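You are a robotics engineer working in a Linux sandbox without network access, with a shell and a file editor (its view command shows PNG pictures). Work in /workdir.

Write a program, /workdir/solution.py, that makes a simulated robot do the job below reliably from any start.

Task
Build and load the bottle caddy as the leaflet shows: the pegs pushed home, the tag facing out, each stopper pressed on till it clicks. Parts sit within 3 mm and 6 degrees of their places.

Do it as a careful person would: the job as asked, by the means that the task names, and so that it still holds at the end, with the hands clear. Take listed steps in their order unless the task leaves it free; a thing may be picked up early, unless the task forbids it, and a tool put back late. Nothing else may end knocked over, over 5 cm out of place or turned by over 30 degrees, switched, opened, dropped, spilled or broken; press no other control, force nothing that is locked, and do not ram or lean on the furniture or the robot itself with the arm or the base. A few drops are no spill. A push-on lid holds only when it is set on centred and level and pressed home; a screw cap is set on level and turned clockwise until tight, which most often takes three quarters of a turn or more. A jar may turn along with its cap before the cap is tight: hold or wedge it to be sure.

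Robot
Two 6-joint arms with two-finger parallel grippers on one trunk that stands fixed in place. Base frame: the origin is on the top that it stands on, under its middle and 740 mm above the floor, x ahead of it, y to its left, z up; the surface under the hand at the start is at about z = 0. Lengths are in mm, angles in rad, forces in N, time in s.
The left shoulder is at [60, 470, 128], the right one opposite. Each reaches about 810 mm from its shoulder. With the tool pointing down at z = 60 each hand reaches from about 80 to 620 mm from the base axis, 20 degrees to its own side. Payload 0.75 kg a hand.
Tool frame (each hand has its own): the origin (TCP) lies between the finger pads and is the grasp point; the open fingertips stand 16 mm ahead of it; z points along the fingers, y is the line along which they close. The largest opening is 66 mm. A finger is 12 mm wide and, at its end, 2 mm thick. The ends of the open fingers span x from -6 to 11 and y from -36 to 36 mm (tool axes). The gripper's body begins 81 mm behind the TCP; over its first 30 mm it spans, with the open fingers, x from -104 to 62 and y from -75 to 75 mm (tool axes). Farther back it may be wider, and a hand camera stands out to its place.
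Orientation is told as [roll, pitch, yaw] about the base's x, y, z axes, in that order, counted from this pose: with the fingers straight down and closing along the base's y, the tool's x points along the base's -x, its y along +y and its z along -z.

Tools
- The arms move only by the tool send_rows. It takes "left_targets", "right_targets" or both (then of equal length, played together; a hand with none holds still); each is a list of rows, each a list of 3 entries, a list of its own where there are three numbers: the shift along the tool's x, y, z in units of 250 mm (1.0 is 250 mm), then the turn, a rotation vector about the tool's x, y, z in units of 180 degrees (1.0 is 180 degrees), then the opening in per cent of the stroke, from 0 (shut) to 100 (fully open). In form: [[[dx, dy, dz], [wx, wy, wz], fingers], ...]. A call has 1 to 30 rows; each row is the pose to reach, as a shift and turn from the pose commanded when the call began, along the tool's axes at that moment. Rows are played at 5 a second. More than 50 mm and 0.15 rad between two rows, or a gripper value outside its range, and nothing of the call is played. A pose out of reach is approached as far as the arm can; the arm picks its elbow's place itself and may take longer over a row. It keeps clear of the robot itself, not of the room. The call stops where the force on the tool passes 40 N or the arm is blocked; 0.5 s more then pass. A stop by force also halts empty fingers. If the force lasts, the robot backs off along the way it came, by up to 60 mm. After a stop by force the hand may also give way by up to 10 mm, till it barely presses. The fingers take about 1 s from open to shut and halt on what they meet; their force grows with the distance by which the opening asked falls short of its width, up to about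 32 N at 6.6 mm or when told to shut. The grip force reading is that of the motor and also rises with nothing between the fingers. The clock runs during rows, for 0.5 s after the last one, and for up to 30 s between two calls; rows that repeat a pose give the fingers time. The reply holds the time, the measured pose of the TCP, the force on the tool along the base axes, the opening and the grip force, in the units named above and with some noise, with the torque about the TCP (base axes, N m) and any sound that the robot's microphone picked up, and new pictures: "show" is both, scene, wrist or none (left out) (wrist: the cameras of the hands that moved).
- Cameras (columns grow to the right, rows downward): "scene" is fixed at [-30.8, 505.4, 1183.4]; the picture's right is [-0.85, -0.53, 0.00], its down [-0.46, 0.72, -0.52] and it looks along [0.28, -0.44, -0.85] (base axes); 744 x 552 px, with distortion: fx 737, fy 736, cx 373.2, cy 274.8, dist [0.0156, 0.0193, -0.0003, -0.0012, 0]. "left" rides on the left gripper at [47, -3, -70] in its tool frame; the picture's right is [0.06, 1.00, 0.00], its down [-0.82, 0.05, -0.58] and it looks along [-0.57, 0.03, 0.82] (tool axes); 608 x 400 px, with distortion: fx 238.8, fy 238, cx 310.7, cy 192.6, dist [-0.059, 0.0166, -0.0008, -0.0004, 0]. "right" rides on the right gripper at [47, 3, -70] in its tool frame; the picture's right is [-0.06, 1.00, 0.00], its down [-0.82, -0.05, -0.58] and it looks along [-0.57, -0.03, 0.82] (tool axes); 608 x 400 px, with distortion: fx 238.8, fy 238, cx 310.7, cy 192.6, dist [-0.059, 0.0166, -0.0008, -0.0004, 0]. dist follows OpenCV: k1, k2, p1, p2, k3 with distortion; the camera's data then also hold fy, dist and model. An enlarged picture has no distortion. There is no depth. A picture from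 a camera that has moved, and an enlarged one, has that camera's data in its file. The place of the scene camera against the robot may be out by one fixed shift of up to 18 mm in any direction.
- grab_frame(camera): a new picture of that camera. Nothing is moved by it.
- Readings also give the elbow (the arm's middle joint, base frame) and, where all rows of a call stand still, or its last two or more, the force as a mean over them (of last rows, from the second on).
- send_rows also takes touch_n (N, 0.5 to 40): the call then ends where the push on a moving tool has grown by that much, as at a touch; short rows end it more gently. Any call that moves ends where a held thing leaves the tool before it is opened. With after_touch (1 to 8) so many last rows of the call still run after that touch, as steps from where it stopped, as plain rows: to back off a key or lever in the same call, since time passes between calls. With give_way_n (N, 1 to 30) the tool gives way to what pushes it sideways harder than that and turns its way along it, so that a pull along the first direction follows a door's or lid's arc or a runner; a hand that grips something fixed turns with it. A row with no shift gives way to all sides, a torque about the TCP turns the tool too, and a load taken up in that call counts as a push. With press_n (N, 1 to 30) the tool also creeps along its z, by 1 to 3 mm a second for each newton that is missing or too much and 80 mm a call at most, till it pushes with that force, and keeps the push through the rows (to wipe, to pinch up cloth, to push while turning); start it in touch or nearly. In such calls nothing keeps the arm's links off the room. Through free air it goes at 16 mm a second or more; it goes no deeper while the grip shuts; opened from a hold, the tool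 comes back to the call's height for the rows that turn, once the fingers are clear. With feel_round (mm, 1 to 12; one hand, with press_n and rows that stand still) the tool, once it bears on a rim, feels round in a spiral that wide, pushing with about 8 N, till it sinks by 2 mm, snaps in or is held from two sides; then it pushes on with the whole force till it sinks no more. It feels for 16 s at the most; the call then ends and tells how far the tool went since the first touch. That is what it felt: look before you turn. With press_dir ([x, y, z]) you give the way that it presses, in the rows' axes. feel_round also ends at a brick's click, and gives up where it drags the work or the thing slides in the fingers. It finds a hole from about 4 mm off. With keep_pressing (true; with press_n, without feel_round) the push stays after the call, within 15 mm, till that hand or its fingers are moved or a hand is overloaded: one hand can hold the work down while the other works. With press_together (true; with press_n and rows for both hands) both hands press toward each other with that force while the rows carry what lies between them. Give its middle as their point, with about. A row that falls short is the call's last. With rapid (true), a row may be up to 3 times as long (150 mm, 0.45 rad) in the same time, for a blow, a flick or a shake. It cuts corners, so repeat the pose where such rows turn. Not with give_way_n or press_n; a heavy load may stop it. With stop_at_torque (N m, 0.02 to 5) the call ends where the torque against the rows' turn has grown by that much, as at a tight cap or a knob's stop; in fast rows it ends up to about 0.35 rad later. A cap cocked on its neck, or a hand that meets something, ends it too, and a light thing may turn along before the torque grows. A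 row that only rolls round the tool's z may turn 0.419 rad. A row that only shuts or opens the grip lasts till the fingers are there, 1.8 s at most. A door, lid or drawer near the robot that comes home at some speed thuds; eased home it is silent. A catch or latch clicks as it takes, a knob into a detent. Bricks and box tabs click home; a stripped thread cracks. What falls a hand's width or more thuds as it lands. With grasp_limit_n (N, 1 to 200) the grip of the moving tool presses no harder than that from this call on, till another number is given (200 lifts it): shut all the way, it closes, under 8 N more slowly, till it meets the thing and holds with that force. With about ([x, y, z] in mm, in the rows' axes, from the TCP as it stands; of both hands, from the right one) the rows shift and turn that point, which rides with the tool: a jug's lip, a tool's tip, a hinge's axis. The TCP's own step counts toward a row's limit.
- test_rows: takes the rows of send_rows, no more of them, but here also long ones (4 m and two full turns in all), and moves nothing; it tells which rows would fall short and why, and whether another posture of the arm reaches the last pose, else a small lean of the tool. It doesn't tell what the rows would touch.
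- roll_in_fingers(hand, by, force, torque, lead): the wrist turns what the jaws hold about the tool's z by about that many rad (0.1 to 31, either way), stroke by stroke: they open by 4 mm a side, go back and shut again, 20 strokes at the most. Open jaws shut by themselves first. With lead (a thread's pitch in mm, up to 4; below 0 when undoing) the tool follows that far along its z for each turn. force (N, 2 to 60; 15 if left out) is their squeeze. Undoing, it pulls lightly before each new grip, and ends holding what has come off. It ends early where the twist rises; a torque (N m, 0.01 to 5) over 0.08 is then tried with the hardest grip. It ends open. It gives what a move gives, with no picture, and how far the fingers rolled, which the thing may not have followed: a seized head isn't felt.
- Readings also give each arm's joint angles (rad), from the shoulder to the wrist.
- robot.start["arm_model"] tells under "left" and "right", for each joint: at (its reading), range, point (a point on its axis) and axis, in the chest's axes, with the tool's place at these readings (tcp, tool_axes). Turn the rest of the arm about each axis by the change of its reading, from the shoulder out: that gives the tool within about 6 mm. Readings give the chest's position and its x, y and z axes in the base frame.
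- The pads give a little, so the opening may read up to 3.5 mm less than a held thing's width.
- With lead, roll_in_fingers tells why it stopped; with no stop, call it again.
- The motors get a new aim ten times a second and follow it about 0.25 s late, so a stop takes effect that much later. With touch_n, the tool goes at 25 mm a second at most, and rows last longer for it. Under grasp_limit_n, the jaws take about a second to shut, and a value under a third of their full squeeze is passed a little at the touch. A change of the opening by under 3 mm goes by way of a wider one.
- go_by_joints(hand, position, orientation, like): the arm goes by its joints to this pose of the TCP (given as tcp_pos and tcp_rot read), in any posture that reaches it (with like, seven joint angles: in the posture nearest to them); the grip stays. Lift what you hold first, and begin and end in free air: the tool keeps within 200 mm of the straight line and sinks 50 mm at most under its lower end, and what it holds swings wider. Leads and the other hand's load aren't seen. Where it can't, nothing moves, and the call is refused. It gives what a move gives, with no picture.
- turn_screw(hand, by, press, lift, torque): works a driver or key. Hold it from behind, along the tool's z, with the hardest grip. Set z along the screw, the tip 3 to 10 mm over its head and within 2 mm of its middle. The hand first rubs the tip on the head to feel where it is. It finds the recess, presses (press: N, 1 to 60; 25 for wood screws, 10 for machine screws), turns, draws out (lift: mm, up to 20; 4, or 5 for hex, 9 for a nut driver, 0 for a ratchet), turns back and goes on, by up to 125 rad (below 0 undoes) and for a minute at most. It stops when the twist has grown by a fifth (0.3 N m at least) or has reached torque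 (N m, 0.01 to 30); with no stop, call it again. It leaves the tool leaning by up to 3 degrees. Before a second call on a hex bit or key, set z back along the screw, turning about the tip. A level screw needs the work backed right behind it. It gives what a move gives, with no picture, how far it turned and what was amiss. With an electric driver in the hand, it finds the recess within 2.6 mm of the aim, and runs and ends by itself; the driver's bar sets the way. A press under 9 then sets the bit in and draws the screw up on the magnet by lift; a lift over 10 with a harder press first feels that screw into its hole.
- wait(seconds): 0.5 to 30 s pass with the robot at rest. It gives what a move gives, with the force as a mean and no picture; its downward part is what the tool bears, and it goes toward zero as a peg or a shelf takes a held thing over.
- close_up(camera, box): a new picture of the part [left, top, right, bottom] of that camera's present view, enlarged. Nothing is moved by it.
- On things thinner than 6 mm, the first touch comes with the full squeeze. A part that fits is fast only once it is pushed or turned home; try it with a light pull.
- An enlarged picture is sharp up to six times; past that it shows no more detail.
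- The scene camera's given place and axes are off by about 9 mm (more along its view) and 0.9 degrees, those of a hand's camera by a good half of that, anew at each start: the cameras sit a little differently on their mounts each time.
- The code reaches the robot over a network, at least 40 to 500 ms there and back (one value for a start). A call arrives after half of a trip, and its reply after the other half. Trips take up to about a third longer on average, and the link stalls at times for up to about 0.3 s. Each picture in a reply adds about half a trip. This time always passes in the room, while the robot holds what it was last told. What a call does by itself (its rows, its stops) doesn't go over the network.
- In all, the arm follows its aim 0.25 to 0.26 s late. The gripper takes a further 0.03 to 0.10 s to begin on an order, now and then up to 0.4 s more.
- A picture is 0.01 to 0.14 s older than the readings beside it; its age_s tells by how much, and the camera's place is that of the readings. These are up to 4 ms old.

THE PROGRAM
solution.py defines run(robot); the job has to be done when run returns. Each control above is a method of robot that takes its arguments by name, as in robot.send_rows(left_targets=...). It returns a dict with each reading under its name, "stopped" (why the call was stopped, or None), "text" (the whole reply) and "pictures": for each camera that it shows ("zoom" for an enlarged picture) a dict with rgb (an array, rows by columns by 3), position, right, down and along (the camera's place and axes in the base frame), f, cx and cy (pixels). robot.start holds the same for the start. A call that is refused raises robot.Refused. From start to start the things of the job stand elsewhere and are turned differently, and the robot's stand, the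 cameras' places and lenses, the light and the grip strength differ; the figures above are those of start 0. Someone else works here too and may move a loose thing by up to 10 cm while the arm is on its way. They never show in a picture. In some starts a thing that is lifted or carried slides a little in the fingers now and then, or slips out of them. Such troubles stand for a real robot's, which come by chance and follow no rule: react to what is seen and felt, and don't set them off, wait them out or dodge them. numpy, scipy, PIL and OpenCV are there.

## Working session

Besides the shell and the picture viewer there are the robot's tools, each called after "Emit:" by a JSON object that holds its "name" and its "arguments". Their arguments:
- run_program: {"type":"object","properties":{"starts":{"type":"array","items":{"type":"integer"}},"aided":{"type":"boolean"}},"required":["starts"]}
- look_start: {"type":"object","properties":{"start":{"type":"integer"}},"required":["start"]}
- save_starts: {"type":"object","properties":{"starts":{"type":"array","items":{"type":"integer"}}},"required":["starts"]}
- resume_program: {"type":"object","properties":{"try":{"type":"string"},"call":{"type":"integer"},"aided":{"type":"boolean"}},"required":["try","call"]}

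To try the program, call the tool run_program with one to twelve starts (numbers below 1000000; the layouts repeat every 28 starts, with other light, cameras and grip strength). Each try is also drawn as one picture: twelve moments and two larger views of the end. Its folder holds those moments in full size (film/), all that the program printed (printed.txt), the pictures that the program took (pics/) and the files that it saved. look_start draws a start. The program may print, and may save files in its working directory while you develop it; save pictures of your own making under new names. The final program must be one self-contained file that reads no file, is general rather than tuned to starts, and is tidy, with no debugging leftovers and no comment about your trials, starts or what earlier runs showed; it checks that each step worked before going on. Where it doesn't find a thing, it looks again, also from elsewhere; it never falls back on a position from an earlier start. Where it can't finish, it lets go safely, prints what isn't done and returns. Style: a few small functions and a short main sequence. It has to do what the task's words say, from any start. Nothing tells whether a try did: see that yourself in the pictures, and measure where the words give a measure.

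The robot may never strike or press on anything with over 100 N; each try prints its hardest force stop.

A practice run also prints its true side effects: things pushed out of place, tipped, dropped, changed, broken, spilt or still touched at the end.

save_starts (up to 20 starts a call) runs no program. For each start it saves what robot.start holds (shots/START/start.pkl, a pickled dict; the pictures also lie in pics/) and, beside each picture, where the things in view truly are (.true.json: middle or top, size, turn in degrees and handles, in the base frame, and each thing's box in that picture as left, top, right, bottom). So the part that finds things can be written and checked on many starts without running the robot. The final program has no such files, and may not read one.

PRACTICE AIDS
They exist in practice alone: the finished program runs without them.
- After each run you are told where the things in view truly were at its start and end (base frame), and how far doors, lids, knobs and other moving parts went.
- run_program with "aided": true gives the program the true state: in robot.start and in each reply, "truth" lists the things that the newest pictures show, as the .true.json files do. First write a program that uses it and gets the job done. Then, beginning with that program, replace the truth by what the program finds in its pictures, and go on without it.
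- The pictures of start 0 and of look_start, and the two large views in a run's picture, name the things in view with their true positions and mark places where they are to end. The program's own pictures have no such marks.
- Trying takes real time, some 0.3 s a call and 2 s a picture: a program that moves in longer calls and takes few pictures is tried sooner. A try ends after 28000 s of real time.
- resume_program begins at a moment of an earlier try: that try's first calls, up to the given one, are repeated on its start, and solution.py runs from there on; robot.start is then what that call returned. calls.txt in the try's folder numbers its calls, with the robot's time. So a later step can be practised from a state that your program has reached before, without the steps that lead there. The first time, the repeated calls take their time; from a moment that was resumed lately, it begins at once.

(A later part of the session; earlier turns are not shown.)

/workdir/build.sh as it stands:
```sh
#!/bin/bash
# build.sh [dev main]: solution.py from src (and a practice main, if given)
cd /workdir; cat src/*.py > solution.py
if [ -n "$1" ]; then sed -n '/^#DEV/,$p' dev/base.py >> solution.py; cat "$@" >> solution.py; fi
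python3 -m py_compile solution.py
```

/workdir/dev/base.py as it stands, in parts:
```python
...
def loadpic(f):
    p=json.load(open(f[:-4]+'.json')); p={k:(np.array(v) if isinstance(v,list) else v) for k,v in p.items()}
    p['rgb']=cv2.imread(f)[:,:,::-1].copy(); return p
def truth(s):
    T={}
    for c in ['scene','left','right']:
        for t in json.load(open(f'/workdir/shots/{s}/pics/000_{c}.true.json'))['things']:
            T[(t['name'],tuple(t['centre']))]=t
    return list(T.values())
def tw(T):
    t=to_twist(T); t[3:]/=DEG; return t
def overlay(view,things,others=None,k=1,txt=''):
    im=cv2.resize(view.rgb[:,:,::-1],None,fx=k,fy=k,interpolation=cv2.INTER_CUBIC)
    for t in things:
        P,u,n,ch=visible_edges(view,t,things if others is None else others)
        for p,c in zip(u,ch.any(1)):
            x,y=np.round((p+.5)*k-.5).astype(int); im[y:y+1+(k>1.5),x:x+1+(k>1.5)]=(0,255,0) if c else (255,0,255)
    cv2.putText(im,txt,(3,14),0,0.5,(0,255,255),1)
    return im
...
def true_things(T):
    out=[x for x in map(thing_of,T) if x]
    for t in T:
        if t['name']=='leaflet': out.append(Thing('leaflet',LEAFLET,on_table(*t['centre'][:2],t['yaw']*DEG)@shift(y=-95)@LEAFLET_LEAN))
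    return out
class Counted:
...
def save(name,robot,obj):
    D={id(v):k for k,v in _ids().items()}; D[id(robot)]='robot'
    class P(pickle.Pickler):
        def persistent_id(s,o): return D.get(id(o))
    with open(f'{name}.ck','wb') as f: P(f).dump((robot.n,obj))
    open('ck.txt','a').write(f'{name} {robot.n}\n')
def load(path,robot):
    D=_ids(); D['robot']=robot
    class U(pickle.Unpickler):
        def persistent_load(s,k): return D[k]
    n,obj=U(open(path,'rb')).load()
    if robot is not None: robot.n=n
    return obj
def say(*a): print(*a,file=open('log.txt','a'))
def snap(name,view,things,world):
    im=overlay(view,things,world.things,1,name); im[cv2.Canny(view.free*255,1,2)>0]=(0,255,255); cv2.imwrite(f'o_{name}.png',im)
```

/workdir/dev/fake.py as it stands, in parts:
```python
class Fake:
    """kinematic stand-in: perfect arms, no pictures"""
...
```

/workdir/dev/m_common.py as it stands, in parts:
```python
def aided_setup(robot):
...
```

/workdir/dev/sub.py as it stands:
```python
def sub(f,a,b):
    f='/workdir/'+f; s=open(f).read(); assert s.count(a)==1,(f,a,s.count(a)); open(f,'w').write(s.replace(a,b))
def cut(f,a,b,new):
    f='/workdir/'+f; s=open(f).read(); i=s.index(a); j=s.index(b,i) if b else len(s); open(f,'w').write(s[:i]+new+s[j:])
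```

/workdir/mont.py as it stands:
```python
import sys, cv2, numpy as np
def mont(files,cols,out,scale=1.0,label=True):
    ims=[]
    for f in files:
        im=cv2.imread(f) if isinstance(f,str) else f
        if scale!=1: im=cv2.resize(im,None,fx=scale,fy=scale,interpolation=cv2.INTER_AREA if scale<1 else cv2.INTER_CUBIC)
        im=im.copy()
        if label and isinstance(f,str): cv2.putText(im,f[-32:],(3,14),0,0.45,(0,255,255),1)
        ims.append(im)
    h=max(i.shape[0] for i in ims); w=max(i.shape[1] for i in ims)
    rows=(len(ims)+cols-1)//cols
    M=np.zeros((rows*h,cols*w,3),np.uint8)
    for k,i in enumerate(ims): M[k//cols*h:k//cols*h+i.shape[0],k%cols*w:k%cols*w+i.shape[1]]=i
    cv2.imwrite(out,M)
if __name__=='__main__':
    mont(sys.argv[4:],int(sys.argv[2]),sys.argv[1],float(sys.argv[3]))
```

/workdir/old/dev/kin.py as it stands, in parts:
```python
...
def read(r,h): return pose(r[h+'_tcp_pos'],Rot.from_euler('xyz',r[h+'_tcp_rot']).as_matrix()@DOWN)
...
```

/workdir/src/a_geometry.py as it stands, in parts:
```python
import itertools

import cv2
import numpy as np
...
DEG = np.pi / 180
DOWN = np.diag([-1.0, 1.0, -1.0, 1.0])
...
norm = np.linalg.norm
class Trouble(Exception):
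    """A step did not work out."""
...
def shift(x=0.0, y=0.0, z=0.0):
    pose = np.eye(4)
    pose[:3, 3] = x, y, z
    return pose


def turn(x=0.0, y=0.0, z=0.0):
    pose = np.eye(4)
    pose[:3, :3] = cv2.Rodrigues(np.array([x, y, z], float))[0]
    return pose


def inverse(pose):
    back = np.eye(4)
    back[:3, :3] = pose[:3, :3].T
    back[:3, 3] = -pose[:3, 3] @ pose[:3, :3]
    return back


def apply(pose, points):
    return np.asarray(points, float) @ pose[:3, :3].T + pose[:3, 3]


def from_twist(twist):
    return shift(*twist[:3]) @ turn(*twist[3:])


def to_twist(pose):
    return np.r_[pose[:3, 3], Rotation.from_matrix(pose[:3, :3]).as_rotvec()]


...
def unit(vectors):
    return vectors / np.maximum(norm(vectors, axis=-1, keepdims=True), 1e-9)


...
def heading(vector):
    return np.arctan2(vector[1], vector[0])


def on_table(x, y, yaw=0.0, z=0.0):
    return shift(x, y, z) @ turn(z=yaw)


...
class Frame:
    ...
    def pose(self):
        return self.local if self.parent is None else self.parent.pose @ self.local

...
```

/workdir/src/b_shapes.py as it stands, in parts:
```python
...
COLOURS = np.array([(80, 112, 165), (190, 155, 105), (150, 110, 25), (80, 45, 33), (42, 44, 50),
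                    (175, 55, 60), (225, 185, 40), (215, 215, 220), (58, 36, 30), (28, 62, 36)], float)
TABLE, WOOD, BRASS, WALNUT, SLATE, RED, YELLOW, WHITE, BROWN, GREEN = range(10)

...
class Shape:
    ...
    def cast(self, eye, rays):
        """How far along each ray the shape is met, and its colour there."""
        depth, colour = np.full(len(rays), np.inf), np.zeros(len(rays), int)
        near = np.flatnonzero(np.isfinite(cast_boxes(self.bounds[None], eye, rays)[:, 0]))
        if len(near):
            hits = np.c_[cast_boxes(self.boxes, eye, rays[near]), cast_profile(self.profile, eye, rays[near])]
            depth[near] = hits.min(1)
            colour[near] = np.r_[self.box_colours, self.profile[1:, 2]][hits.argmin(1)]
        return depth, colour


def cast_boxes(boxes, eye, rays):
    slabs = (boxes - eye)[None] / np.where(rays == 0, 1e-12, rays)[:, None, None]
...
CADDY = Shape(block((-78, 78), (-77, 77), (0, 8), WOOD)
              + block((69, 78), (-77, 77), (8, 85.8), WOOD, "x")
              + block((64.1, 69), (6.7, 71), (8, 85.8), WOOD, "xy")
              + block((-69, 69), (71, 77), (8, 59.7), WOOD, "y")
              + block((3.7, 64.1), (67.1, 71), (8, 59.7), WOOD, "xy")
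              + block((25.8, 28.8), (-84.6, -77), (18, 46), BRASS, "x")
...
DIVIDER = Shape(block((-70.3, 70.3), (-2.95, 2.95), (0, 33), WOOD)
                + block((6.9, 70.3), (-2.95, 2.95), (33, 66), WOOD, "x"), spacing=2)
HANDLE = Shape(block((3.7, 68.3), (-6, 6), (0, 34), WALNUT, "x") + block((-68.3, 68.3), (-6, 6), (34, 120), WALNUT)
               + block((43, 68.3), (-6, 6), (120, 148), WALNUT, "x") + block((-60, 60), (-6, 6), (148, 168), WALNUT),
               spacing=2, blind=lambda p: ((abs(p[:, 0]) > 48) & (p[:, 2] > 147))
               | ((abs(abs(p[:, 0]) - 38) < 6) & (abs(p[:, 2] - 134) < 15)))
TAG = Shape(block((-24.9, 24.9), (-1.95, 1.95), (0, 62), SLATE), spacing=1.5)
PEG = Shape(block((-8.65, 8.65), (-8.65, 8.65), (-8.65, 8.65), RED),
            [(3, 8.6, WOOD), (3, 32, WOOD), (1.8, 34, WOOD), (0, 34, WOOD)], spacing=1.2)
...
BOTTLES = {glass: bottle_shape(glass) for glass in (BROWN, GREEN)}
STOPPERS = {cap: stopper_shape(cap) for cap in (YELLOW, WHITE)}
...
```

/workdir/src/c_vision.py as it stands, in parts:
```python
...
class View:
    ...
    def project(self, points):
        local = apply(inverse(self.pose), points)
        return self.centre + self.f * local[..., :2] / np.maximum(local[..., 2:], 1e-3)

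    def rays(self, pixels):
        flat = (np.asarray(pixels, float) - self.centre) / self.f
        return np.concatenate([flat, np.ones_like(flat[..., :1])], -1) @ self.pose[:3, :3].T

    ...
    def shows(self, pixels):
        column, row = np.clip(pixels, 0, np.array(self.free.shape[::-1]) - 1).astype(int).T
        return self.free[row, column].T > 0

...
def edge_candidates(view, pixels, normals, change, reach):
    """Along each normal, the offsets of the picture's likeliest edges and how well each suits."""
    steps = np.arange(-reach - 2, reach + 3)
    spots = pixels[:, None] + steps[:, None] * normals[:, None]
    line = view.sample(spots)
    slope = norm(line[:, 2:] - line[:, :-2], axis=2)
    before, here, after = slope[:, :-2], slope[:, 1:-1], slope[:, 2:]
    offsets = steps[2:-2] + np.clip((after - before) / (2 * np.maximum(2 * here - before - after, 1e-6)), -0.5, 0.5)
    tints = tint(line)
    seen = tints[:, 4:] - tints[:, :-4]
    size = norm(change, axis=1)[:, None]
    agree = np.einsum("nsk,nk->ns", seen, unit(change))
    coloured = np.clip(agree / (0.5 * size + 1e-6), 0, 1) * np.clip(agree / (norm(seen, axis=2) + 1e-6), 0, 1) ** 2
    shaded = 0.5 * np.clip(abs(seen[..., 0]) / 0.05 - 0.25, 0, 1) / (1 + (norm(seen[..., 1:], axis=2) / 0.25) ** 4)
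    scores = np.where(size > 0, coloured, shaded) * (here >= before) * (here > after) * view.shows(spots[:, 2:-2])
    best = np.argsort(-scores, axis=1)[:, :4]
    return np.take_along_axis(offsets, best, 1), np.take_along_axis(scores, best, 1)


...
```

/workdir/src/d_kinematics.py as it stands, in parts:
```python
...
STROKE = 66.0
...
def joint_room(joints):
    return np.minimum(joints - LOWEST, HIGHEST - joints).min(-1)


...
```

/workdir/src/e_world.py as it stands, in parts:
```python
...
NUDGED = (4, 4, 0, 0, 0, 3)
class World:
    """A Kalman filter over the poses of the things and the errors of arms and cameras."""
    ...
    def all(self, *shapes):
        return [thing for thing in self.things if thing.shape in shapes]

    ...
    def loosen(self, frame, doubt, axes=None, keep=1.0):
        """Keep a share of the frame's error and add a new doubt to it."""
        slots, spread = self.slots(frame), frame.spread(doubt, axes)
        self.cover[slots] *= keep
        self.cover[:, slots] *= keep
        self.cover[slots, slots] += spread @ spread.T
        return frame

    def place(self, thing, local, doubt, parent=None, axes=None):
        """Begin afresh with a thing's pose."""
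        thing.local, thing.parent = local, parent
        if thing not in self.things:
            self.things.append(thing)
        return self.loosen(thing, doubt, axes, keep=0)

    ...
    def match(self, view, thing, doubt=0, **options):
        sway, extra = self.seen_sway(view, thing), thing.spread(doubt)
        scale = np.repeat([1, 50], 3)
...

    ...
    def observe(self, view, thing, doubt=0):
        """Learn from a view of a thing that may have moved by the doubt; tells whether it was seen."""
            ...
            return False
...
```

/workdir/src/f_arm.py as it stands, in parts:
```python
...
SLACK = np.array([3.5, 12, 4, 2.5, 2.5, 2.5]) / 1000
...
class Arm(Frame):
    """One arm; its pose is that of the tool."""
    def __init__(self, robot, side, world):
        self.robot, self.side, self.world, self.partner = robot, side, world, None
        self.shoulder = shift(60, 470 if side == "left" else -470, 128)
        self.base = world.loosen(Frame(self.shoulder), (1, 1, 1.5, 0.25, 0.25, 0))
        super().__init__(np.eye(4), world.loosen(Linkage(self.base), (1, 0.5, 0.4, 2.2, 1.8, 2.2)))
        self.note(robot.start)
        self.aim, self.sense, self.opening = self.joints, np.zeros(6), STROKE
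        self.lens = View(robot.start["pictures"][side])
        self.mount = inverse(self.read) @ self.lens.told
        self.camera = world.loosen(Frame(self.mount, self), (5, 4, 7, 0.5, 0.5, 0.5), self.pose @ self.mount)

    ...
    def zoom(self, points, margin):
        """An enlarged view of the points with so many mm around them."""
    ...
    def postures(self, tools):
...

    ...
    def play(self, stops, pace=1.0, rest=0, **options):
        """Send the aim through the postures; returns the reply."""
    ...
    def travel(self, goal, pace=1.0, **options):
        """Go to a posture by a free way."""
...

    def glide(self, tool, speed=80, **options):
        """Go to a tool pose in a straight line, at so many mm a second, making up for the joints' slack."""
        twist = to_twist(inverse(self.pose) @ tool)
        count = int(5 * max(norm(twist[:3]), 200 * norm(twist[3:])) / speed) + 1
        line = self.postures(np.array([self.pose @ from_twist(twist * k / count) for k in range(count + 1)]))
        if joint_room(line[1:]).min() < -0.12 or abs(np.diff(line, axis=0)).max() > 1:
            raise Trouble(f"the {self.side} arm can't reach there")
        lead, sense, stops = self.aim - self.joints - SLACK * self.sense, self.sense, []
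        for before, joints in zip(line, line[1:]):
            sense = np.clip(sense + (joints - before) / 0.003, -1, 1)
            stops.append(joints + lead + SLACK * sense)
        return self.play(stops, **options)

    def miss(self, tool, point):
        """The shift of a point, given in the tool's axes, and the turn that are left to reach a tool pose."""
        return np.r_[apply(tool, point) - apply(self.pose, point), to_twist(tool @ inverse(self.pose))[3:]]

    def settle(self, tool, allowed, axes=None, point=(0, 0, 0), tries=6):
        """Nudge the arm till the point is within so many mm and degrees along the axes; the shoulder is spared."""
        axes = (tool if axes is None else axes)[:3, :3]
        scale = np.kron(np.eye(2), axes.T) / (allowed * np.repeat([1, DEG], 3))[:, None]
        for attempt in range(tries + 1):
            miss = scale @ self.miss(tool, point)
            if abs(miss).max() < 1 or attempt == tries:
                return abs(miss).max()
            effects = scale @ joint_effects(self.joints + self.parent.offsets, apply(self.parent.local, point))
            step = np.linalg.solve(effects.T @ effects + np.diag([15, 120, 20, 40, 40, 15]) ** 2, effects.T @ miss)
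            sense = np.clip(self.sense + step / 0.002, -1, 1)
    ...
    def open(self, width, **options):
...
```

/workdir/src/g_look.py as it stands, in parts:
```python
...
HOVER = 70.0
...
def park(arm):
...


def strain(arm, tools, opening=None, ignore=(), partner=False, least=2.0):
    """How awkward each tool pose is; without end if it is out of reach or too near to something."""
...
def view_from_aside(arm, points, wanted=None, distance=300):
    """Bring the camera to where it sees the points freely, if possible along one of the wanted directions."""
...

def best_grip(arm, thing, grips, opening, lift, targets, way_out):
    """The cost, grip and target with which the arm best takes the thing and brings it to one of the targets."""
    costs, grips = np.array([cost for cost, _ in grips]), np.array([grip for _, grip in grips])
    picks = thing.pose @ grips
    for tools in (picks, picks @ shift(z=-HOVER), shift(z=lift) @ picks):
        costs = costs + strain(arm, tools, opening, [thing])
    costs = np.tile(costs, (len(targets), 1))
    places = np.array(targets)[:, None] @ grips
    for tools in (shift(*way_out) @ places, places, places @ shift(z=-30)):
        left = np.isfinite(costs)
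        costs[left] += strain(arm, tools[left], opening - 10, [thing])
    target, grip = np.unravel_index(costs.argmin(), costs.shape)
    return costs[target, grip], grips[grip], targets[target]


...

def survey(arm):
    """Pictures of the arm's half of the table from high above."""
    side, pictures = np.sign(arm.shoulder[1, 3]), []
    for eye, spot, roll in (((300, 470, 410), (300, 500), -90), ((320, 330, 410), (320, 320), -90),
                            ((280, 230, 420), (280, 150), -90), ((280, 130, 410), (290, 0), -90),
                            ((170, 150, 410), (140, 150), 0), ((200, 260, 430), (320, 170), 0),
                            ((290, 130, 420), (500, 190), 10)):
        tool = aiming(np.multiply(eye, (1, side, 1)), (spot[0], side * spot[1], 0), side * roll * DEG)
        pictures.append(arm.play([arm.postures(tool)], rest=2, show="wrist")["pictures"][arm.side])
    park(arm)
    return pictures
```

View /workdir/v/a.png

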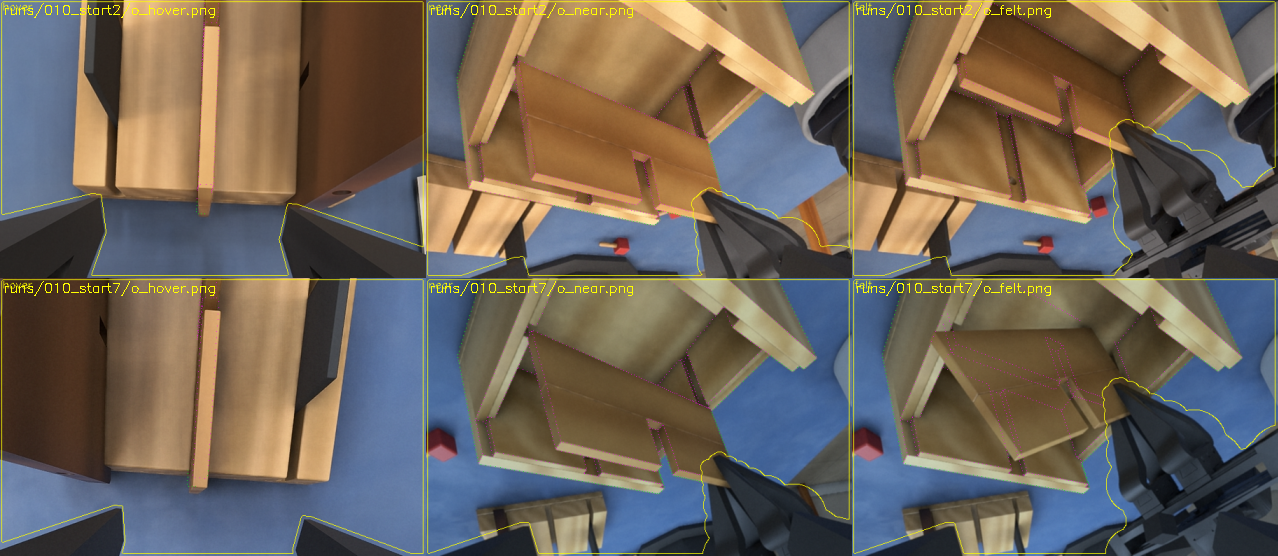

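```bash
cd /workdir
python3 - <<'E'
exec(open('/workdir/dev/sub.py').read())
sub('src/b_shapes.py','(58, 36, 30), (28, 62, 36)], float)','(58, 36, 30), (28, 62, 36), (130, 100, 62)], float)')
sub('src/b_shapes.py','BROWN, GREEN = range(10)','BROWN, GREEN, SHADED_WOOD = range(11)')
sub('src/b_shapes.py','''[hits.argmin(1)]
''','''[hits.argmin(1)]
            wooden = np.flatnonzero((colour == WOOD) & np.isfinite(depth))
            height = eye[2] + depth[wooden] * rays[wooden, 2]
            colour[wooden[(abs(height[:, None] - self.boxes[:, 1, 2]) > 1e-3).all(1)]] = SHADED_WOOD
''')
sub('src/c_vision.py','''    scores = np.where(size > 0, coloured, shaded) * (here >= before) * (here > after) * view.shows(spots[:, 2:-2])
''','''    scores = np.maximum(coloured, shaded * np.exp(-(size / 0.15) ** 2))
    scores *= (here >= before) * (here > after) * view.shows(spots[:, 2:-2])
''')
cut('src/f_arm.py','    def glide(','    def miss(','''    def glide(self, tool, speed=80, **options):
        """Go to a tool pose in a straight line, at so many mm a second."""
        twist = to_twist(inverse(self.pose) @ tool)
        count = int(5 * max(norm(twist[:3]), 200 * norm(twist[3:])) / speed) + 1
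        return self.follow([self.pose @ from_twist(twist * (k + 1) / count) for k in range(count)], **options)

    def follow(self, tools, **options):
        """Go through tool poses, five a second, making up for the joints' sag and slack."""
        line = self.postures(np.array([self.pose] + tools))
        if joint_room(line[1:]).min() < min(-0.12, joint_room(line[0])) or abs(np.diff(line, axis=0)).max() > 1:
            raise Trouble(f"the {self.side} arm can't reach there")
        lead, sense, stops = self.aim - self.joints - SLACK * self.sense, self.sense, []
        for before, joints in zip(line, line[1:]):
            sense = np.clip(sense + (joints - before) / 0.003, -1, 1)
            stops.append(joints + (lead if self.lead is None else self.lead) + SLACK * sense)
        return self.play(stops, **options)

    @contextmanager
    def in_touch(self):
        """Keep the allowance for sag as it is, so that what the hand meets isn't taken for sag."""
        self.lead = self.aim - self.joints - SLACK * self.sense
        try:
            yield
        finally:
            self.lead = None

''')
sub('src/f_arm.py','self.aim, self.sense, self.opening = self.joints, np.zeros(6), STROKE','self.aim, self.sense, self.lead, self.opening = self.joints, np.zeros(6), None, STROKE')
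sub('src/a_geometry.py','import itertools\n','import itertools\nfrom contextlib import contextmanager\n')
cut('src/g_look.py','def best_grip','def survey','')
E
cat > src/k_steps.py <<'E'


# ---------------------------------------------------------------- taking, watching and letting go

PAD = shift(3, 0, 11)
SLID = (2, 0.4, 2, 1.5, 3, 1)
SEATED = (0.5, 0.5, 0.2, 0.4, 0.2, 0.3)
LYING = turn(y=np.pi / 2)


def grips_at(spots, leans, yaws=(0,), frame=np.eye(4)):
    """Costs and tool poses that bring the pads to these (x, z) spots, at leans and yaws in degrees."""
    grips = [((lean / 35) ** 2, frame @ turn(z=yaw * DEG) @ shift(x, 0, z) @ turn(y=lean * DEG) @ turn(z=flip))
             for (x, z), lean, yaw, flip in itertools.product(spots, leans, yaws, (0, np.pi))]
    return np.array([cost for cost, _ in grips]), np.array([grip for _, grip in grips]) @ DOWN @ inverse(PAD)


class Step:
    """One part's way into the caddy: its grips, its seats (alike by symmetry) and the way that it comes from."""

    def __init__(self, name, shape, width, grips, lift, seat, turns, way, fit):
        self.name, self.shape, self.width, self.grips, self.lift = name, shape, width, grips, lift
        self.seats = np.array([seat @ turn(z=2 * np.pi * k / turns) for k in range(turns)])
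        self.way, self.fit = np.array(way, float), fit

    def plan(self, arm, thing, caddy):
        """The cost, grip and seat with which this arm best brings the thing in."""
        costs, grips = self.grips
        picks = thing.pose @ grips
        for tools in (picks, picks @ shift(z=-HOVER), shift(z=self.lift) @ picks):
            costs = costs + strain(arm, tools, self.width + 18, [thing], least=0)
        costs = np.tile(costs, (len(self.seats), 1))
        places = self.seats[:, None] @ grips
        for tools in (shift(*self.way) @ places, places, places @ shift(z=-30)):
            left = costs < costs.min() + 4
            costs[~left] = np.inf
            costs[left] += strain(arm, caddy.pose @ tools[left], self.width + 8, [thing], least=0)
        seat, grip = np.unravel_index(costs.argmin(), costs.shape)
        return costs[seat, grip], grips[grip], self.seats[seat]


def take(arm, thing, grip, width, lift):
    """Look at the thing from close by, grip it and lift it."""
    arm.opening = min(STROKE, width + 44)
    arm.travel(arm.postures(thing.pose @ grip @ shift(z=-HOVER)), rest=1)
    if not arm.world.observe(arm.zoom(thing.corners, 15), thing, NUDGED):
        raise Trouble(f"the {thing.name} is not where it was")
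    arm.opening = width + 18
    arm.glide(thing.pose @ grip @ shift(z=-22))
    arm.glide(thing.pose @ grip, 40)
    arm.settle(thing.pose @ grip, (1.6, 1.2, 1.6, 1.2, 2, 1.2), tries=3)
    arm.open(0)
    if not width - 4 < arm.width < width + 2:
        raise Trouble(f"the fingers missed the {thing.name}")
    held = inverse(arm.pose) @ thing.pose
    arm.world.place(thing, shift(y=-(held @ grip)[1, 3]) @ held, (1.5, 0.6, 1.5, 1, 1, 1), arm, arm.pose @ PAD)
    arm.glide(shift(z=lift) @ arm.pose, 40)


def watch(arm, thing, caddy, spot):
    """Measure the held thing against the caddy with this arm's camera; spot holds the points that matter."""
    view = arm.zoom(spot, 25)
    arm.world.loosen(thing, SLID, thing.parent.pose @ PAD)
    return all([arm.world.observe(view, caddy, NUDGED), arm.world.observe(view, thing)])


def let_go(arm, thing, caddy, seat, back=35):
    arm.open(arm.width + 10)
    arm.world.place(thing, seat, SEATED, caddy, caddy.pose @ seat)
    arm.glide(arm.pose @ shift(z=-back), 60)


# ---------------------------------------------------------------- fitting each kind of part

def wiggle(rows, period=8):
    """Shares of the way done and a swing from side to side that grows and dies away."""
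    share = np.arange(1, rows + 1) / rows
    return zip(share, np.sin(2 * np.pi * share * rows / period) * np.minimum(1, 0.3 + 1.5 * share))


def slot_in(arm, board, caddy, seat, way):
    """Set a board into its grooves, first one lower corner and then the other, and work it down."""
    half, depth = board.shape.bounds[1, 0], way[2] - 10
    first = -1 if inverse(board.local)[0, 3] > 0 else 1
    corners, tilt = [(first * half, 0, 0), (-first * half, 0, 0)], 3.8 * DEG

    def tool(sink, lean=0.0, out=0.0, aside=0.0, swing=0.0):
        corner = shift(first * (half + out), aside, depth - sink) @ turn(z=swing / half / 2) @ turn(y=first * lean)
        return caddy.pose @ seat @ corner @ shift(-first * half) @ inverse(board.local)

    def sunk():
        return depth - apply(inverse(caddy.pose @ seat) @ board.pose, corners)[:, 2]

    arm.glide(tool(-10, tilt))
    sides = unit(np.array([(0.6 * i, j, 0.9) for i in (1, -1) for j in (1, -1)])) @ board.pose[:3, :3].T
    view_from_aside(arm.partner, board.corners, sides, 280)
    for attempt in range(9):
        if not watch(arm.partner, board, caddy, board.corners):
            raise Trouble(f"the {board.name} isn't seen in the hand")
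        if sunk().min() > 2:
            break
        if sunk()[0] < 2 or attempt % 3 == 0:
            arm.glide(shift(z=max(0, sunk().max() + 4)) @ arm.pose, 30)
            arm.glide(tool(-4, tilt, -1.2), 20)
            arm.settle(tool(-3, tilt, -1.2), (1.1, 0.7, 1.5, 1, 1, 0.6), board.pose, apply(board.local, corners[0]))
            path = [tool(-2 + 7.5 * share, tilt, -1.2, 2.5 * swing) for share, swing in wiggle(16)]
        else:
            arm.glide(tool(5.5, tilt, 0.5), 15)
            arm.settle(tool(6, tilt, 0.8), (1.1, 0.7, 1.5, 1, 1, 1), board.pose, apply(board.local, corners[1]), 3)
            path = [tool(7 + 3 * share, tilt * (1 - 0.6 * share), 1.5, 0, 2.5 * swing) for share, swing in wiggle(16)]
        arm.follow(path)
    else:
        raise Trouble(f"the {board.name} doesn't find its grooves")
    with arm.in_touch():
        for attempt in range(12):
            start = sunk()[0]
            arm.glide(tool(min(start + 22, depth + 1)), 25, touch_n=10)
            if sunk().mean() > depth - 3:
                break
            if sunk()[0] < start + 16:
                start = sunk()[0]
                arm.follow([tool(start + 6 * share, 0, 2 * np.sin(5 * np.pi * share), 2.5 * swing)
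                            for share, swing in wiggle(24, 6)])
            watch(arm.partner, board, caddy, board.corners)
    let_go(arm, board, caddy, seat)


def push_peg(arm, peg, caddy, seat, way):
    def tool(out):
        return caddy.pose @ seat @ shift(z=-out) @ inverse(peg.local)

    arm.glide(tool(36), 50)
    watch(arm, peg, caddy, caddy.corners)
    watch(arm, peg, caddy, peg.corners)
    arm.glide(tool(30), 20)
    arm.settle(tool(29), (0.7, 0.7, 2, 1.5, 1.5, 4), peg.pose, apply(peg.local, (0, 0, 34)))
    with arm.in_touch():
        for out in (20, 14, 8, 0):
            arm.glide(tool(out), 12)
            watch(arm, peg, caddy, caddy.corners)
    let_go(arm, peg, caddy, seat)


def slide_tag(arm, tag, caddy, seat, way):
    def tool(high, inward=0.0, aside=0.0):
        return caddy.pose @ seat @ shift(aside, inward, high) @ turn(x=1.5 * DEG) @ inverse(tag.local)

    arm.glide(tool(46, -8))
    view_from_aside(arm.partner, tag.corners, unit(np.array([(i, -0.6, 0.7) for i in (1, -1)])) @ tag.pose[:3, :3].T, 260)
    watch(arm.partner, tag, caddy, np.r_[tag.corners, caddy.corners])
    arm.glide(tool(35, -4), 30)
    arm.settle(tool(34, -3), (0.6, 1.5, 2, 1, 1, 1), tag.pose, tag.local[:3, 3])
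    with arm.in_touch():
        arm.glide(tool(32, 1.5), 10)
        arm.follow([tool(30 - 8 * share, 1.5, 2 * swing) for share, swing in wiggle(16)])
        watch(arm.partner, tag, caddy, np.r_[tag.corners, caddy.corners])
        arm.glide(tool(8), 20)
        watch(arm.partner, tag, caddy, np.r_[tag.corners, caddy.corners])
    let_go(arm, tag, caddy, seat)


def lower_bottle(arm, bottle, caddy, seat, way):
    def tool(high):
        return caddy.pose @ seat @ shift(z=high) @ inverse(bottle.local)

    watch(arm.partner, bottle, caddy, np.r_[bottle.corners, caddy.corners])
    arm.glide(tool(84), 30)
    arm.settle(tool(83), (1, 1, 2, 1, 1, 5), caddy.pose, bottle.local[:3, 3])
    with arm.in_touch():
        arm.glide(tool(-1), 25, touch_n=12)
    let_go(arm, bottle, caddy, seat)


def press_stopper(arm, stopper, caddy, seat, way):
    def tool(high):
        return caddy.pose @ seat @ shift(z=high) @ inverse(stopper.local)

    arm.glide(tool(14), 30)
    arm.settle(tool(13), (1, 1, 2, 1.5, 1.5, 5), caddy.pose, stopper.local[:3, 3])
    with arm.in_touch():
        for high in (4, 0, -4, -8, -13, -18):
            arm.glide(tool(high), 15)
    let_go(arm, stopper, caddy, seat)


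ROUND = range(0, 360, 30)
LOAD = [(-35.05, 35, GREEN, WHITE), (35.05, 35, BROWN, YELLOW), (-35.05, -35, BROWN, YELLOW), (35.05, -35, GREEN, WHITE)]
BUILDING = [
    Step("cross divider", DIVIDER, 5.9, grips_at([(x, 57) for x in (-58, -50, 50, 58)], (-45, -35, -25, 25, 35, 45)),
         32, on_table(0, 0, np.pi / 2, 8), 2, (0, 0, 61.7), slot_in),
    Step("handle board", HANDLE, 12, grips_at([(0, 156)], range(-45, 46, 15)),
         32, shift(z=8), 2, (0, 0, 87.8), slot_in),
    *[Step("peg", PEG, 17.3, grips_at([(-1.5, 1)], (-30, -38, -46, -54), frame=inverse(LYING)),
           30, turn(z=yaw) @ shift(-86.65, 0, 68) @ LYING, 1, (-40 * np.cos(yaw), 0, 0), push_peg) for yaw in (0, np.pi)],
    Step("tag", TAG, 3.9, grips_at([(0, 57)], range(-60, 61, 15)), 32, shift(0, -79.6, 18), 1, (0, -8, 50), slide_tag)]
LOADING = [Step("bottle", BOTTLES[glass], 26, grips_at([(0, 161)], (0, 15, 30, 45), ROUND),
                20, shift(x, y, 8), 12, (0, 0.3 * y, 95), lower_bottle) for x, y, glass, _ in LOAD]
CLOSING = [Step("stopper", STOPPERS[cap], 27.6, grips_at([(0, 19)], (0, 15, 30), ROUND),
                20, shift(x, y, 175.8), 12, (0, 0, 30), press_stopper) for x, y, _, cap in LOAD]
E
cat > dev/t1.py <<'E'
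exec(open('/workdir/dev/base.py').read()); exec(open('/workdir/dev/fake.py').read())
robot=Fake(0); w=World(); L,R=Arm(robot,'left',w),Arm(robot,'right',w); L.partner,R.partner=R,L
park(L);park(R)
for s in range(28):
    w.things[5:]=true_things(truth(s)); c=w.all(CADDY)[0]; out=[]; t0=time.time()
    far=lambda st:-norm(apply(c.pose,st.seats[0][:3,3])-R.shoulder[:3,3])
    for st in BUILDING+sorted(LOADING,key=far)+sorted(CLOSING,key=far):
        if st.shape is TAG: keep=st.seats; st.seats=keep@shift(z=8)@turn(x=2*DEG)
        P=[(st.plan(a,t,c),a,t) for t in w.all(st.shape) if t.parent is None for a in (L,R)]
        if st.shape is TAG: st.seats=keep
        if not P: out.append('  ?  '); continue
        (k,g,seat),a,t=min(P,key=lambda p:p[0][0]); t.parent,t.local=c,seat
        out.append(f'{a.side[0]}{k:4.1f}' if k<99 else ' --  ')
    print('%2d %3d %3d %4d'%(s,*c.pose[:2,3],heading(c.pose[:3,0])/DEG),*out,'%.0fs'%(time.time()-t0))
E
python3 dev/t1.py
```

```text
 0 299   2   67 l 2.2 l 0.7  --   l 3.4 l 2.9 r 1.4 r 1.3 r 0.9 r 0.7 l 1.2 r 1.4 r 0.8 r 0.8 1s
 1 228   6  178 l 2.5 l 0.5  --    --   l 0.7 l 0.9 r 1.0 r 0.3 r 0.3 r 1.4 r 0.9 r 1.7 r 0.9 2s
 2 190  55  -97 l 2.3 l 0.3 l 2.3  --   l 0.6 r 1.8 l 1.0 r 0.9 r 0.7 r 1.5 r 1.5 r 1.1 r 0.9 1s
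 3 236   9 -108 l 2.1 l 0.4 l 2.0  --   l 0.5 r 1.3 l 0.7 r 0.8 r 0.9 r 1.2 r 1.1 r 1.0 r 0.8 2s
 4 270  62  121 l 2.3 l 0.3  --    --   l 0.7 l 2.0 r 1.7 r 1.0 r 0.7 r 2.0 r 1.4 r 1.5 r 0.9 1s
 5 205  14  -97 l 2.6 l 0.3 l 2.4  --   l 0.8 r 1.3 r 1.1 r 0.8 r 0.6 r 1.2 r 1.0 r 1.0 r 0.9 1s
 6 380  53   81 l 2.1 l 0.6  --    --   l 2.1 l 2.8 l 0.5 r 2.3 r 1.2 l 2.4 r 3.0 r 1.7 r 1.6 1s
 7 275 -19 -116 l 2.2 l 0.9 l 2.2  --   l 0.6 r 1.2 r 1.2 r 0.6 r 0.6 r 1.0 r 1.0 r 0.8 r 0.9 2s
 8 369  63 -129 l 2.6 l 1.2 l 2.1 r 4.0 l 0.5 l 2.1 l 1.2 r 1.9 r 1.5  --   l 1.7 r 1.5 r 1.4 1s
 9 375  47   93 l 2.4 l 0.6  --   l 5.0 l 1.5  --   r 2.0 r 2.6 r 1.0 l 0.9 l 1.8 r 1.5 r 1.5 1s
10 245  74 -168  --   l 0.4 l 2.2 l 3.0 l 0.7 l 0.9 r 1.9 r 1.0 r 0.6 l 1.1 r 1.6 r 1.6 r 0.9 1s
11 258  96  -93 l 2.2 l 0.3 l 2.8  --   l 1.1 l 0.5 l 0.5 r 1.8 r 1.2  --     ?     ?   r 1.6 1s
12 250 -34 -118 l 2.1 l 0.9 l 2.0 r 4.8 l 0.5 r 1.0 r 0.8 r 0.6 r 0.6 r 0.8 r 0.9 r 1.0 r 0.8 3s
13 321  26  -97 l 2.2 l 0.6 l 2.1  --   l 0.5 l 0.8 l 1.1 r 1.5 r 0.7 r 1.8 r 1.5  --   r 0.9 1s
14 407 -54  145  --   l 2.6  --   l 2.2 l 3.2 r 1.4 r 1.3 r 0.4 r 0.4 r 1.6 r 1.4 r 0.9 r 1.1 1s
15 310  26 -165 l 2.6 l 1.1  --    --   l 0.5 l 2.0 r 1.4 r 1.0 r 0.4 r 1.7 r 1.4 r 1.5 r 0.9 1s
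16 295  86 -100 l 2.1 l 0.4 l 2.0  --   l 0.6  --   l 1.2 r 1.8 r 1.7  --   r 2.8 r 1.5 r 1.5 1s
17 154 -19   77 l 4.1 l 0.3  --   l 2.7 l 1.0 r 0.7 l 0.6 r 0.5 r 0.5 r 0.8 r 0.8 r 0.8 r 1.3 2s
18 150  46   90 l 2.6 l 0.4  --   l 2.8 l 1.0 r 1.5 l 0.5 r 0.8 r 0.5 r 1.5 r 1.4 r 1.0 r 1.1 1s
19 244 -16    6 r 2.5 l 1.2 l 3.4  --   r 2.4 r 1.2 r 0.5 r 0.4 r 0.3 r 1.0 r 0.9 r 1.0 r 0.8 2s
20 339   7 -108 l 2.1 l 1.0 l 2.2  --   l 0.6 r 2.1 l 0.8 r 1.2 r 0.9 r 1.6 r 1.4 r 1.0 l 1.9 1s
21 196  57   37 l 2.6 l 0.4  --   l 3.8 l 0.7 l 2.1 r 1.0 l 0.9 r 0.7  --   r 1.2 r 1.1   ?   1s
22 234  30  -78 l 2.3 l 0.3 l 3.1  --   l 0.6 l 0.6 r 1.0 r 0.9 r 0.5 r 1.4 r 1.1 r 0.9 r 0.8 2s
23 223 -50 -138 l 2.2 l 1.4 l 2.1  --   l 0.5 r 0.7 r 0.5 r 1.0 r 0.5 r 0.9 r 0.8 r 0.9 r 0.9 2s
24 190  76 -150 l 2.7 l 0.4 l 3.0  --   l 0.5 l 1.0 l 0.9 r 1.2 r 0.6 l 1.2 r 1.4 r 1.4 r 0.8 1s
25 361  46  115 l 2.4 l 0.4  --   l 2.8 l 1.7 l 2.2 l 1.4 r 1.1 r 0.9  --   r 1.7 r 1.9 r 1.2 1s
26 298  59  -75 l 2.2 l 0.3 l 4.1  --   l 0.5  --   l 0.5 r 1.7 r 0.7 l 1.5 r 1.5 r 1.5 r 0.9 1s
27 324  72 -174 l 2.7 l 0.4  --   l 2.3 l 0.5 l 1.1 r 2.7 r 1.2 r 1.1 l 1.7 r 1.8 r 1.6 r 1.4 1s
```

```bash
cd /workdir && ls runs/010_start7/pics | grep png | tail -6 && cat > dev/t1.py <<'E'
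exec(open('/workdir/dev/base.py').read())
import glob
ims=[]
for s in (2,7):
    w,L,R,seat=load(f'/workdir/runs/010_start{s}/div.ck',None)
    f=sorted(glob.glob(f'/workdir/runs/010_start{s}/pics/*_right.png'))[-1]
    v=R.view(loadpic(f)); im=(255*(v.rgb[:,:,::-1]/255)**.55).astype(np.uint8).copy()
    for y in(-75,75):
        for x in (-34,28):
            a,b=v.project(apply(L.pose,[(x,y,-81),(x,y,-103)])).astype(int); cv2.line(im,tuple(a),tuple(b),(0,0,255),1)
    ims.append(im)
    f=sorted(glob.glob(f'/workdir/runs/010_start{s}/pics/*_left.png'))[-1]
    v=L.view(loadpic(f)); im=overlay(v,w.all(CADDY,DIVIDER),w.things); im[cv2.Canny(v.free*255,1,2)>0]=(0,255,255); ims.append(im)
mont(ims[:2],2,'/workdir/v/a.png')
E
rm -f v/a.png; python3 dev/t1.py
```

```text
032_zoom.png
046_zoom.png
047_right.png
049_left.png
059_zoom.png
062_zoom.png
```

View /workdir/v/a.png

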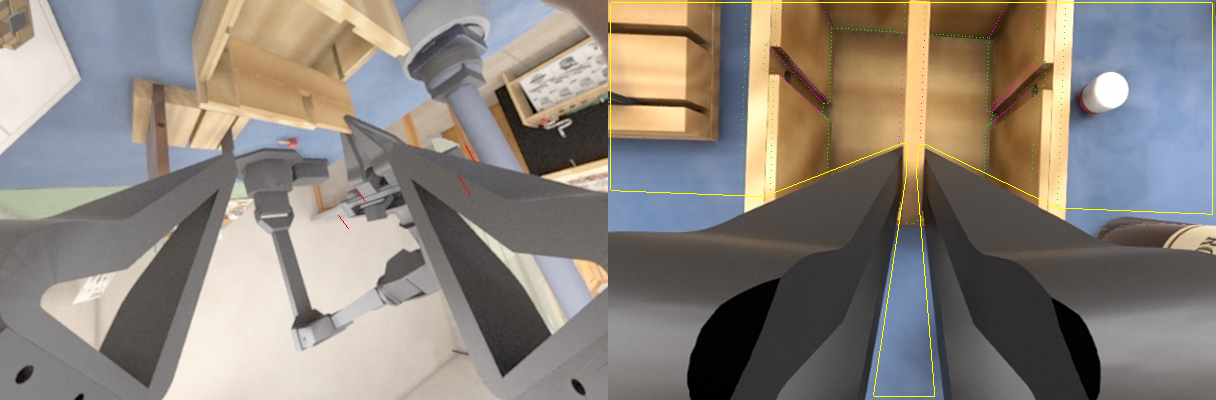

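```bash
cd /workdir && python3 - <<'E'
exec(open('/workdir/dev/sub.py').read())
sub('src/k_steps.py','way, fit):','way, fit, release=np.eye(4)):')
sub('src/k_steps.py','self.way, self.fit = np.array(way, float), fit','self.way, self.fit, self.release = np.array(way, float), fit, release')
sub('src/k_steps.py','places = self.seats[:, None] @ grips','places = self.seats[:, None] @ self.release @ grips')
sub('src/k_steps.py','(0, -8, 50), slide_tag)]','(0, -8, 50), slide_tag,\n         shift(z=8) @ turn(x=2 * DEG))]')
sub('src/k_steps.py','''    watch(arm.partner, bottle, caddy''','''    sides = unit(np.array([(0.5 * i, np.sign(seat[1, 3]), 0.7) for i in (1, 0, -1)])) @ caddy.pose[:3, :3].T
    view_from_aside(arm.partner, apply(bottle.pose, [(0, 0, 0), (0, 0, 50), (0, 0, 100)]), sides, 330)
    watch(arm.partner, bottle, caddy''')
E
cat >> dev/m_common.py <<'E'
def spy_on(robot):
    obs=World.observe; play=Arm.play; settle=Arm.settle; N=[0,None,False]
    def observe(w,v,t,doubt=0):
        m=w.match(v,t,doubt); d=tw(inverse(t.pose)@m.found.pose); ok=obs(w,v,t,doubt)
        if N[1] is not v: N[0]+=1; N[1]=v; v.seen=[]
        v.seen.append(t); snap('%03d'%N[0],v,v.seen,w)
        rel=' rel %s'%tw(inverse(w.all(CADDY)[0].pose@w.seat)@t.pose).round(1) if isinstance(t.parent,Arm) and hasattr(w,'seat') else ''
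        say(f' o{N[0]} c{robot.n} {t.name[-7:]} {m.share:.2f}/{m.count}',d.round(1),'' if ok else 'NOT SEEN',rel); return ok
    def played(a,*x,**k):
        r=play(a,*x,**k); w=a.world
        extra=[l for l in r['text'].split('\n') if not l.startswith(('left_','right_','chest','time_s','left joints','right joints','picture'))]
        if extra or a.lead is not None and not N[2]:
            rel=tw(inverse(w.all(CADDY)[0].pose@w.seat)@a.load.pose).round(1) if a.load and hasattr(w,'seat') else ''
            say(f' c{robot.n} F',r[a.side+'_wrist_force'],rel,*[e[:110] for e in extra])
        return r
    def settled(a,*x,**k):
        n=robot.n; N[2]=True; e=settle(a,*x,**k); N[2]=False; say(f' settle {e:.1f} in {robot.n-n}'); return e
    World.observe=observe; Arm.play=played; Arm.settle=settled
E
cat > dev/m_all.py <<'E'
def run(robot):
    robot=Counted(robot); w,L,R=aided_setup(robot); os.rename('log.txt','log0.txt'); spy_on(robot)
    c=w.all(CADDY)[0]
    far=lambda st:-norm(apply(c.pose,st.seats[0][:3,3])-R.shoulder[:3,3])
    for n,st in enumerate(BUILDING+sorted(LOADING,key=far)[2:]+sorted(CLOSING,key=far)[2:]):
        P=[(st.plan(a,t,c),a,t) for t in w.all(st.shape) if t.parent is None for a in (L,R)]
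        (k,g,seat),a,t=min(P,key=lambda p:p[0][0])
        say('==',st.name,a.side,round(k,1),robot.n); w.seat=seat
        if k>99: continue
        try:
            park(a.partner); take(a,t,g,st.width,st.lift); say(' width',a.width)
            a.travel(a.postures(c.pose@shift(*st.way)@shift(z=8)@seat@inverse(t.local)),.6,rest=1)
            w.observe(a.zoom(c.corners,15),c,NUDGED)
            save(f'fit{n}',robot,(w,a,t,seat,st.way))
            st.fit(a,t,c,seat,st.way)
            w.observe(a.partner.zoom(c.corners,15),c,NUDGED)
        except Trouble as e: say('TROUBLE',e); return
E
sed -i "s/^def say(\*a): print(\*a,/def say(*a): print(*[' '.join(str(x).split()) for x in a],/" dev/base.py
./build.sh dev/m_common.py dev/m_all.py
```

```text
(no output)
```

Emit:
{"name": "run_program", "arguments": {"starts": [3,7,16], "aided": true}}

```text
start 3: the program ran to its end; ended at 351 s after 182 calls; force stops 0; side effects: none; picture: runs/011_start3/film.png
truly, at the start (base frame, mm): bottle caddy middle [233.0, 11.0, 43.0], turned -108.0 degrees; cross divider middle [404.0, 231.0, 41.0], turned 6.0 degrees; handle board middle [459.0, 237.0, 92.0], turned -84.0 degrees; chalk tag middle [355.0, 225.0, 39.0], turned -84.0 degrees; locking peg middle [438.0, 457.0, 9.0], turned 172.0 degrees; locking peg middle [255.0, 338.0, 9.0], turned -176.0 degrees; small brown bottle middle [74.0, -92.0, 89.0], turned -29.0 degrees; small brown bottle middle [220.0, -470.0, 89.0], turned 108.0 degrees; small green bottle middle [569.0, -347.0, 89.0], turned 46.0 degrees; small green bottle middle [417.0, -42.0, 89.0], turned 101.0 degrees; yellow stopper middle [370.0, -121.0, 14.0], turned 96.0 degrees; yellow stopper middle [88.0, -254.0,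 14.0], turned -13.0 degrees; white stopper middle [383.0, -461.0, 14.0], turned -62.0 degrees; white stopper middle [226.0, -172.0, 14.0], turned -57.0 degrees; slotted board stand middle [409.0, 231.0, 15.0], turned -84.0 degrees; stopper block middle [338.0, -365.0, 8.0], turned -90.0 degrees
truly, at the end (base frame, mm): bottle caddy middle [254.0, -48.0, 43.0], turned -108.0 degrees; cross divider middle [259.0, -49.0, 41.0], turned 72.0 degrees; handle board middle [259.0, -49.0, 92.0], turned -108.0 degrees; chalk tag middle [182.0, -26.0, 53.0], turned -108.0 degrees; locking peg middle [438.0, 457.0, 9.0], turned 172.0 degrees; locking peg middle [283.0, 29.0, 67.0], turned -107.0 degrees; small brown bottle middle [282.0, -91.0, 97.0], turned -17.0 degrees; small brown bottle middle [220.0, -470.0, 89.0], turned 108.0 degrees; small green bottle middle [569.0, -347.0, 89.0], turned 46.0 degrees; small green bottle middle [417.0, -42.0, 89.0], turned 101.0 degrees; yellow stopper middle [370.0, -121.0, 14.0], turned 96.0 degrees; yellow stopper middle [88.0, -254.0, 14.0], turned -13.0 degrees; white stopper middle [383.0, -461.0, 14.0], turned -62.0 degrees; stopper block middle [338.0, -365.0, 8.0], turned -90.0 degrees; slotted board stand middle [403.0, 231.0, 15.0], turned -85.0 degrees; thermometer block middle [338.0, 775.0, 33.0], turned -90.0 degrees

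start 7: the program ran to its end; ended at 280 s after 142 calls; force stops 0; side effects: brew green0 is still touched; picture: runs/011_start7/film.png
truly, at the start (base frame, mm): bottle caddy middle [272.0, -18.0, 43.0], turned -116.0 degrees; cross divider middle [328.0, 276.0, 41.0], turned 2.0 degrees; handle board middle [383.0, 278.0, 92.0], turned -88.0 degrees; chalk tag middle [279.0, 274.0, 39.0], turned -88.0 degrees; locking peg middle [187.0, 466.0, 9.0], turned -148.0 degrees; locking peg middle [423.0, 100.0, 9.0], turned 32.0 degrees; small brown bottle middle [209.0, -188.0, 89.0], turned 3.0 degrees; small brown bottle middle [388.0, -196.0, 89.0], turned 52.0 degrees; small green bottle middle [462.0, -287.0, 89.0], turned 105.0 degrees; small green bottle middle [302.0, -479.0, 89.0], turned -97.0 degrees; yellow stopper middle [422.0, -47.0, 14.0], turned 50.0 degrees; yellow stopper middle [361.0, -291.0, 14.0], turned 57.0 degrees; white stopper middle [399.0, -422.0, 14.0], turned -20.0 degrees; white stopper middle [84.0, -192.0, 14.0], turned -2.0 degrees; slotted board stand middle [333.0, 276.0, 15.0], turned -88.0 degrees; stopper block middle [338.0, -365.0, 8.0], turned -90.0 degrees
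truly, at the end (base frame, mm): bottle caddy middle [274.0, -25.0, 43.0], turned -117.0 degrees; cross divider middle [278.0, -27.0, 41.0], turned 63.0 degrees; handle board middle [278.0, -27.0, 92.0], turned -117.0 degrees; chalk tag middle [206.0, 10.0, 53.0], turned -117.0 degrees; locking peg middle [423.0, 100.0, 9.0], turned 32.0 degrees; small brown bottle middle [209.0, -188.0, 89.0], turned 3.0 degrees; small brown bottle middle [388.0, -196.0, 89.0], turned 52.0 degrees; small green bottle middle [462.0, -287.0, 89.0], turned 105.0 degrees; small green bottle middle [302.0, -479.0, 89.0], turned -97.0 degrees; yellow stopper middle [422.0, -47.0, 14.0], turned 50.0 degrees; yellow stopper middle [361.0, -291.0, 14.0], turned 57.0 degrees; white stopper middle [399.0, -422.0, 14.0], turned -20.0 degrees; white stopper middle [84.0, -192.0, 14.0], turned -2.0 degrees; stopper block middle [338.0, -365.0, 8.0], turned -90.0 degrees; slotted board stand middle [326.0, 276.0, 15.0], turned -88.0 degrees; dial thermometer middle [338.0, 775.0, 43.0], turned -90.0 degrees

start 16: the program ran to its end; ended at 130 s after 55 calls; force stops 0; side effects: none; picture: runs/011_start16/film.png
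truly, at the start (base frame, mm): bottle caddy middle [292.0, 87.0, 43.0], turned -100.0 degrees; cross divider middle [317.0, 308.0, 41.0], turned -10.0 degrees; handle board middle [371.0, 298.0, 92.0], turned -100.0 degrees; chalk tag middle [268.0, 317.0, 39.0], turned -100.0 degrees; locking peg middle [362.0, 469.0, 9.0], turned -96.0 degrees; locking peg middle [127.0, 305.0, 9.0], turned 96.0 degrees; small brown bottle middle [242.0, -135.0, 89.0], turned 101.0 degrees; small brown bottle middle [332.0, -138.0, 89.0], turned 14.0 degrees; small green bottle middle [266.0, -468.0, 89.0], turned 19.0 degrees; small green bottle middle [10.0, -338.0, 89.0], turned -128.0 degrees; yellow stopper middle [483.0, -217.0, 14.0], turned 5.0 degrees; yellow stopper middle [253.0, -204.0, 14.0], turned -166.0 degrees; white stopper middle [124.0, -231.0, 14.0], turned 67.0 degrees; white stopper middle [215.0, -277.0, 14.0], turned -132.0 degrees; leaflet middle [569.0, 83.0, 133.0], turned -86.0 degrees; stopper block middle [288.0, -365.0, 8.0], turned -90.0 degrees
truly, at the end (base frame, mm): bottle caddy middle [292.0, 84.0, 43.0], turned -99.0 degrees; cross divider middle [297.0, 83.0, 41.0], turned 81.0 degrees; handle board middle [370.0, 299.0, 92.0], turned -100.0 degrees; chalk tag middle [266.0, 317.0, 39.0], turned -100.0 degrees; locking peg middle [362.0, 469.0, 9.0], turned -96.0 degrees; locking peg middle [127.0, 305.0, 9.0], turned 96.0 degrees; small brown bottle middle [242.0, -135.0, 89.0], turned 101.0 degrees; small brown bottle middle [332.0, -138.0, 89.0], turned 14.0 degrees; small green bottle middle [266.0, -468.0, 89.0], turned 19.0 degrees; small green bottle middle [10.0, -338.0, 89.0], turned -128.0 degrees; yellow stopper middle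 [483.0, -217.0, 14.0], turned 5.0 degrees; yellow stopper middle [253.0, -204.0, 14.0], turned -166.0 degrees; white stopper middle [124.0, -231.0, 14.0], turned 67.0 degrees; white stopper middle [215.0, -277.0, 14.0], turned -132.0 degrees; slotted board stand middle [321.0, 308.0, 15.0], turned -100.0 degrees; stopper block middle [288.0, -365.0, 8.0], turned -90.0 degrees
```

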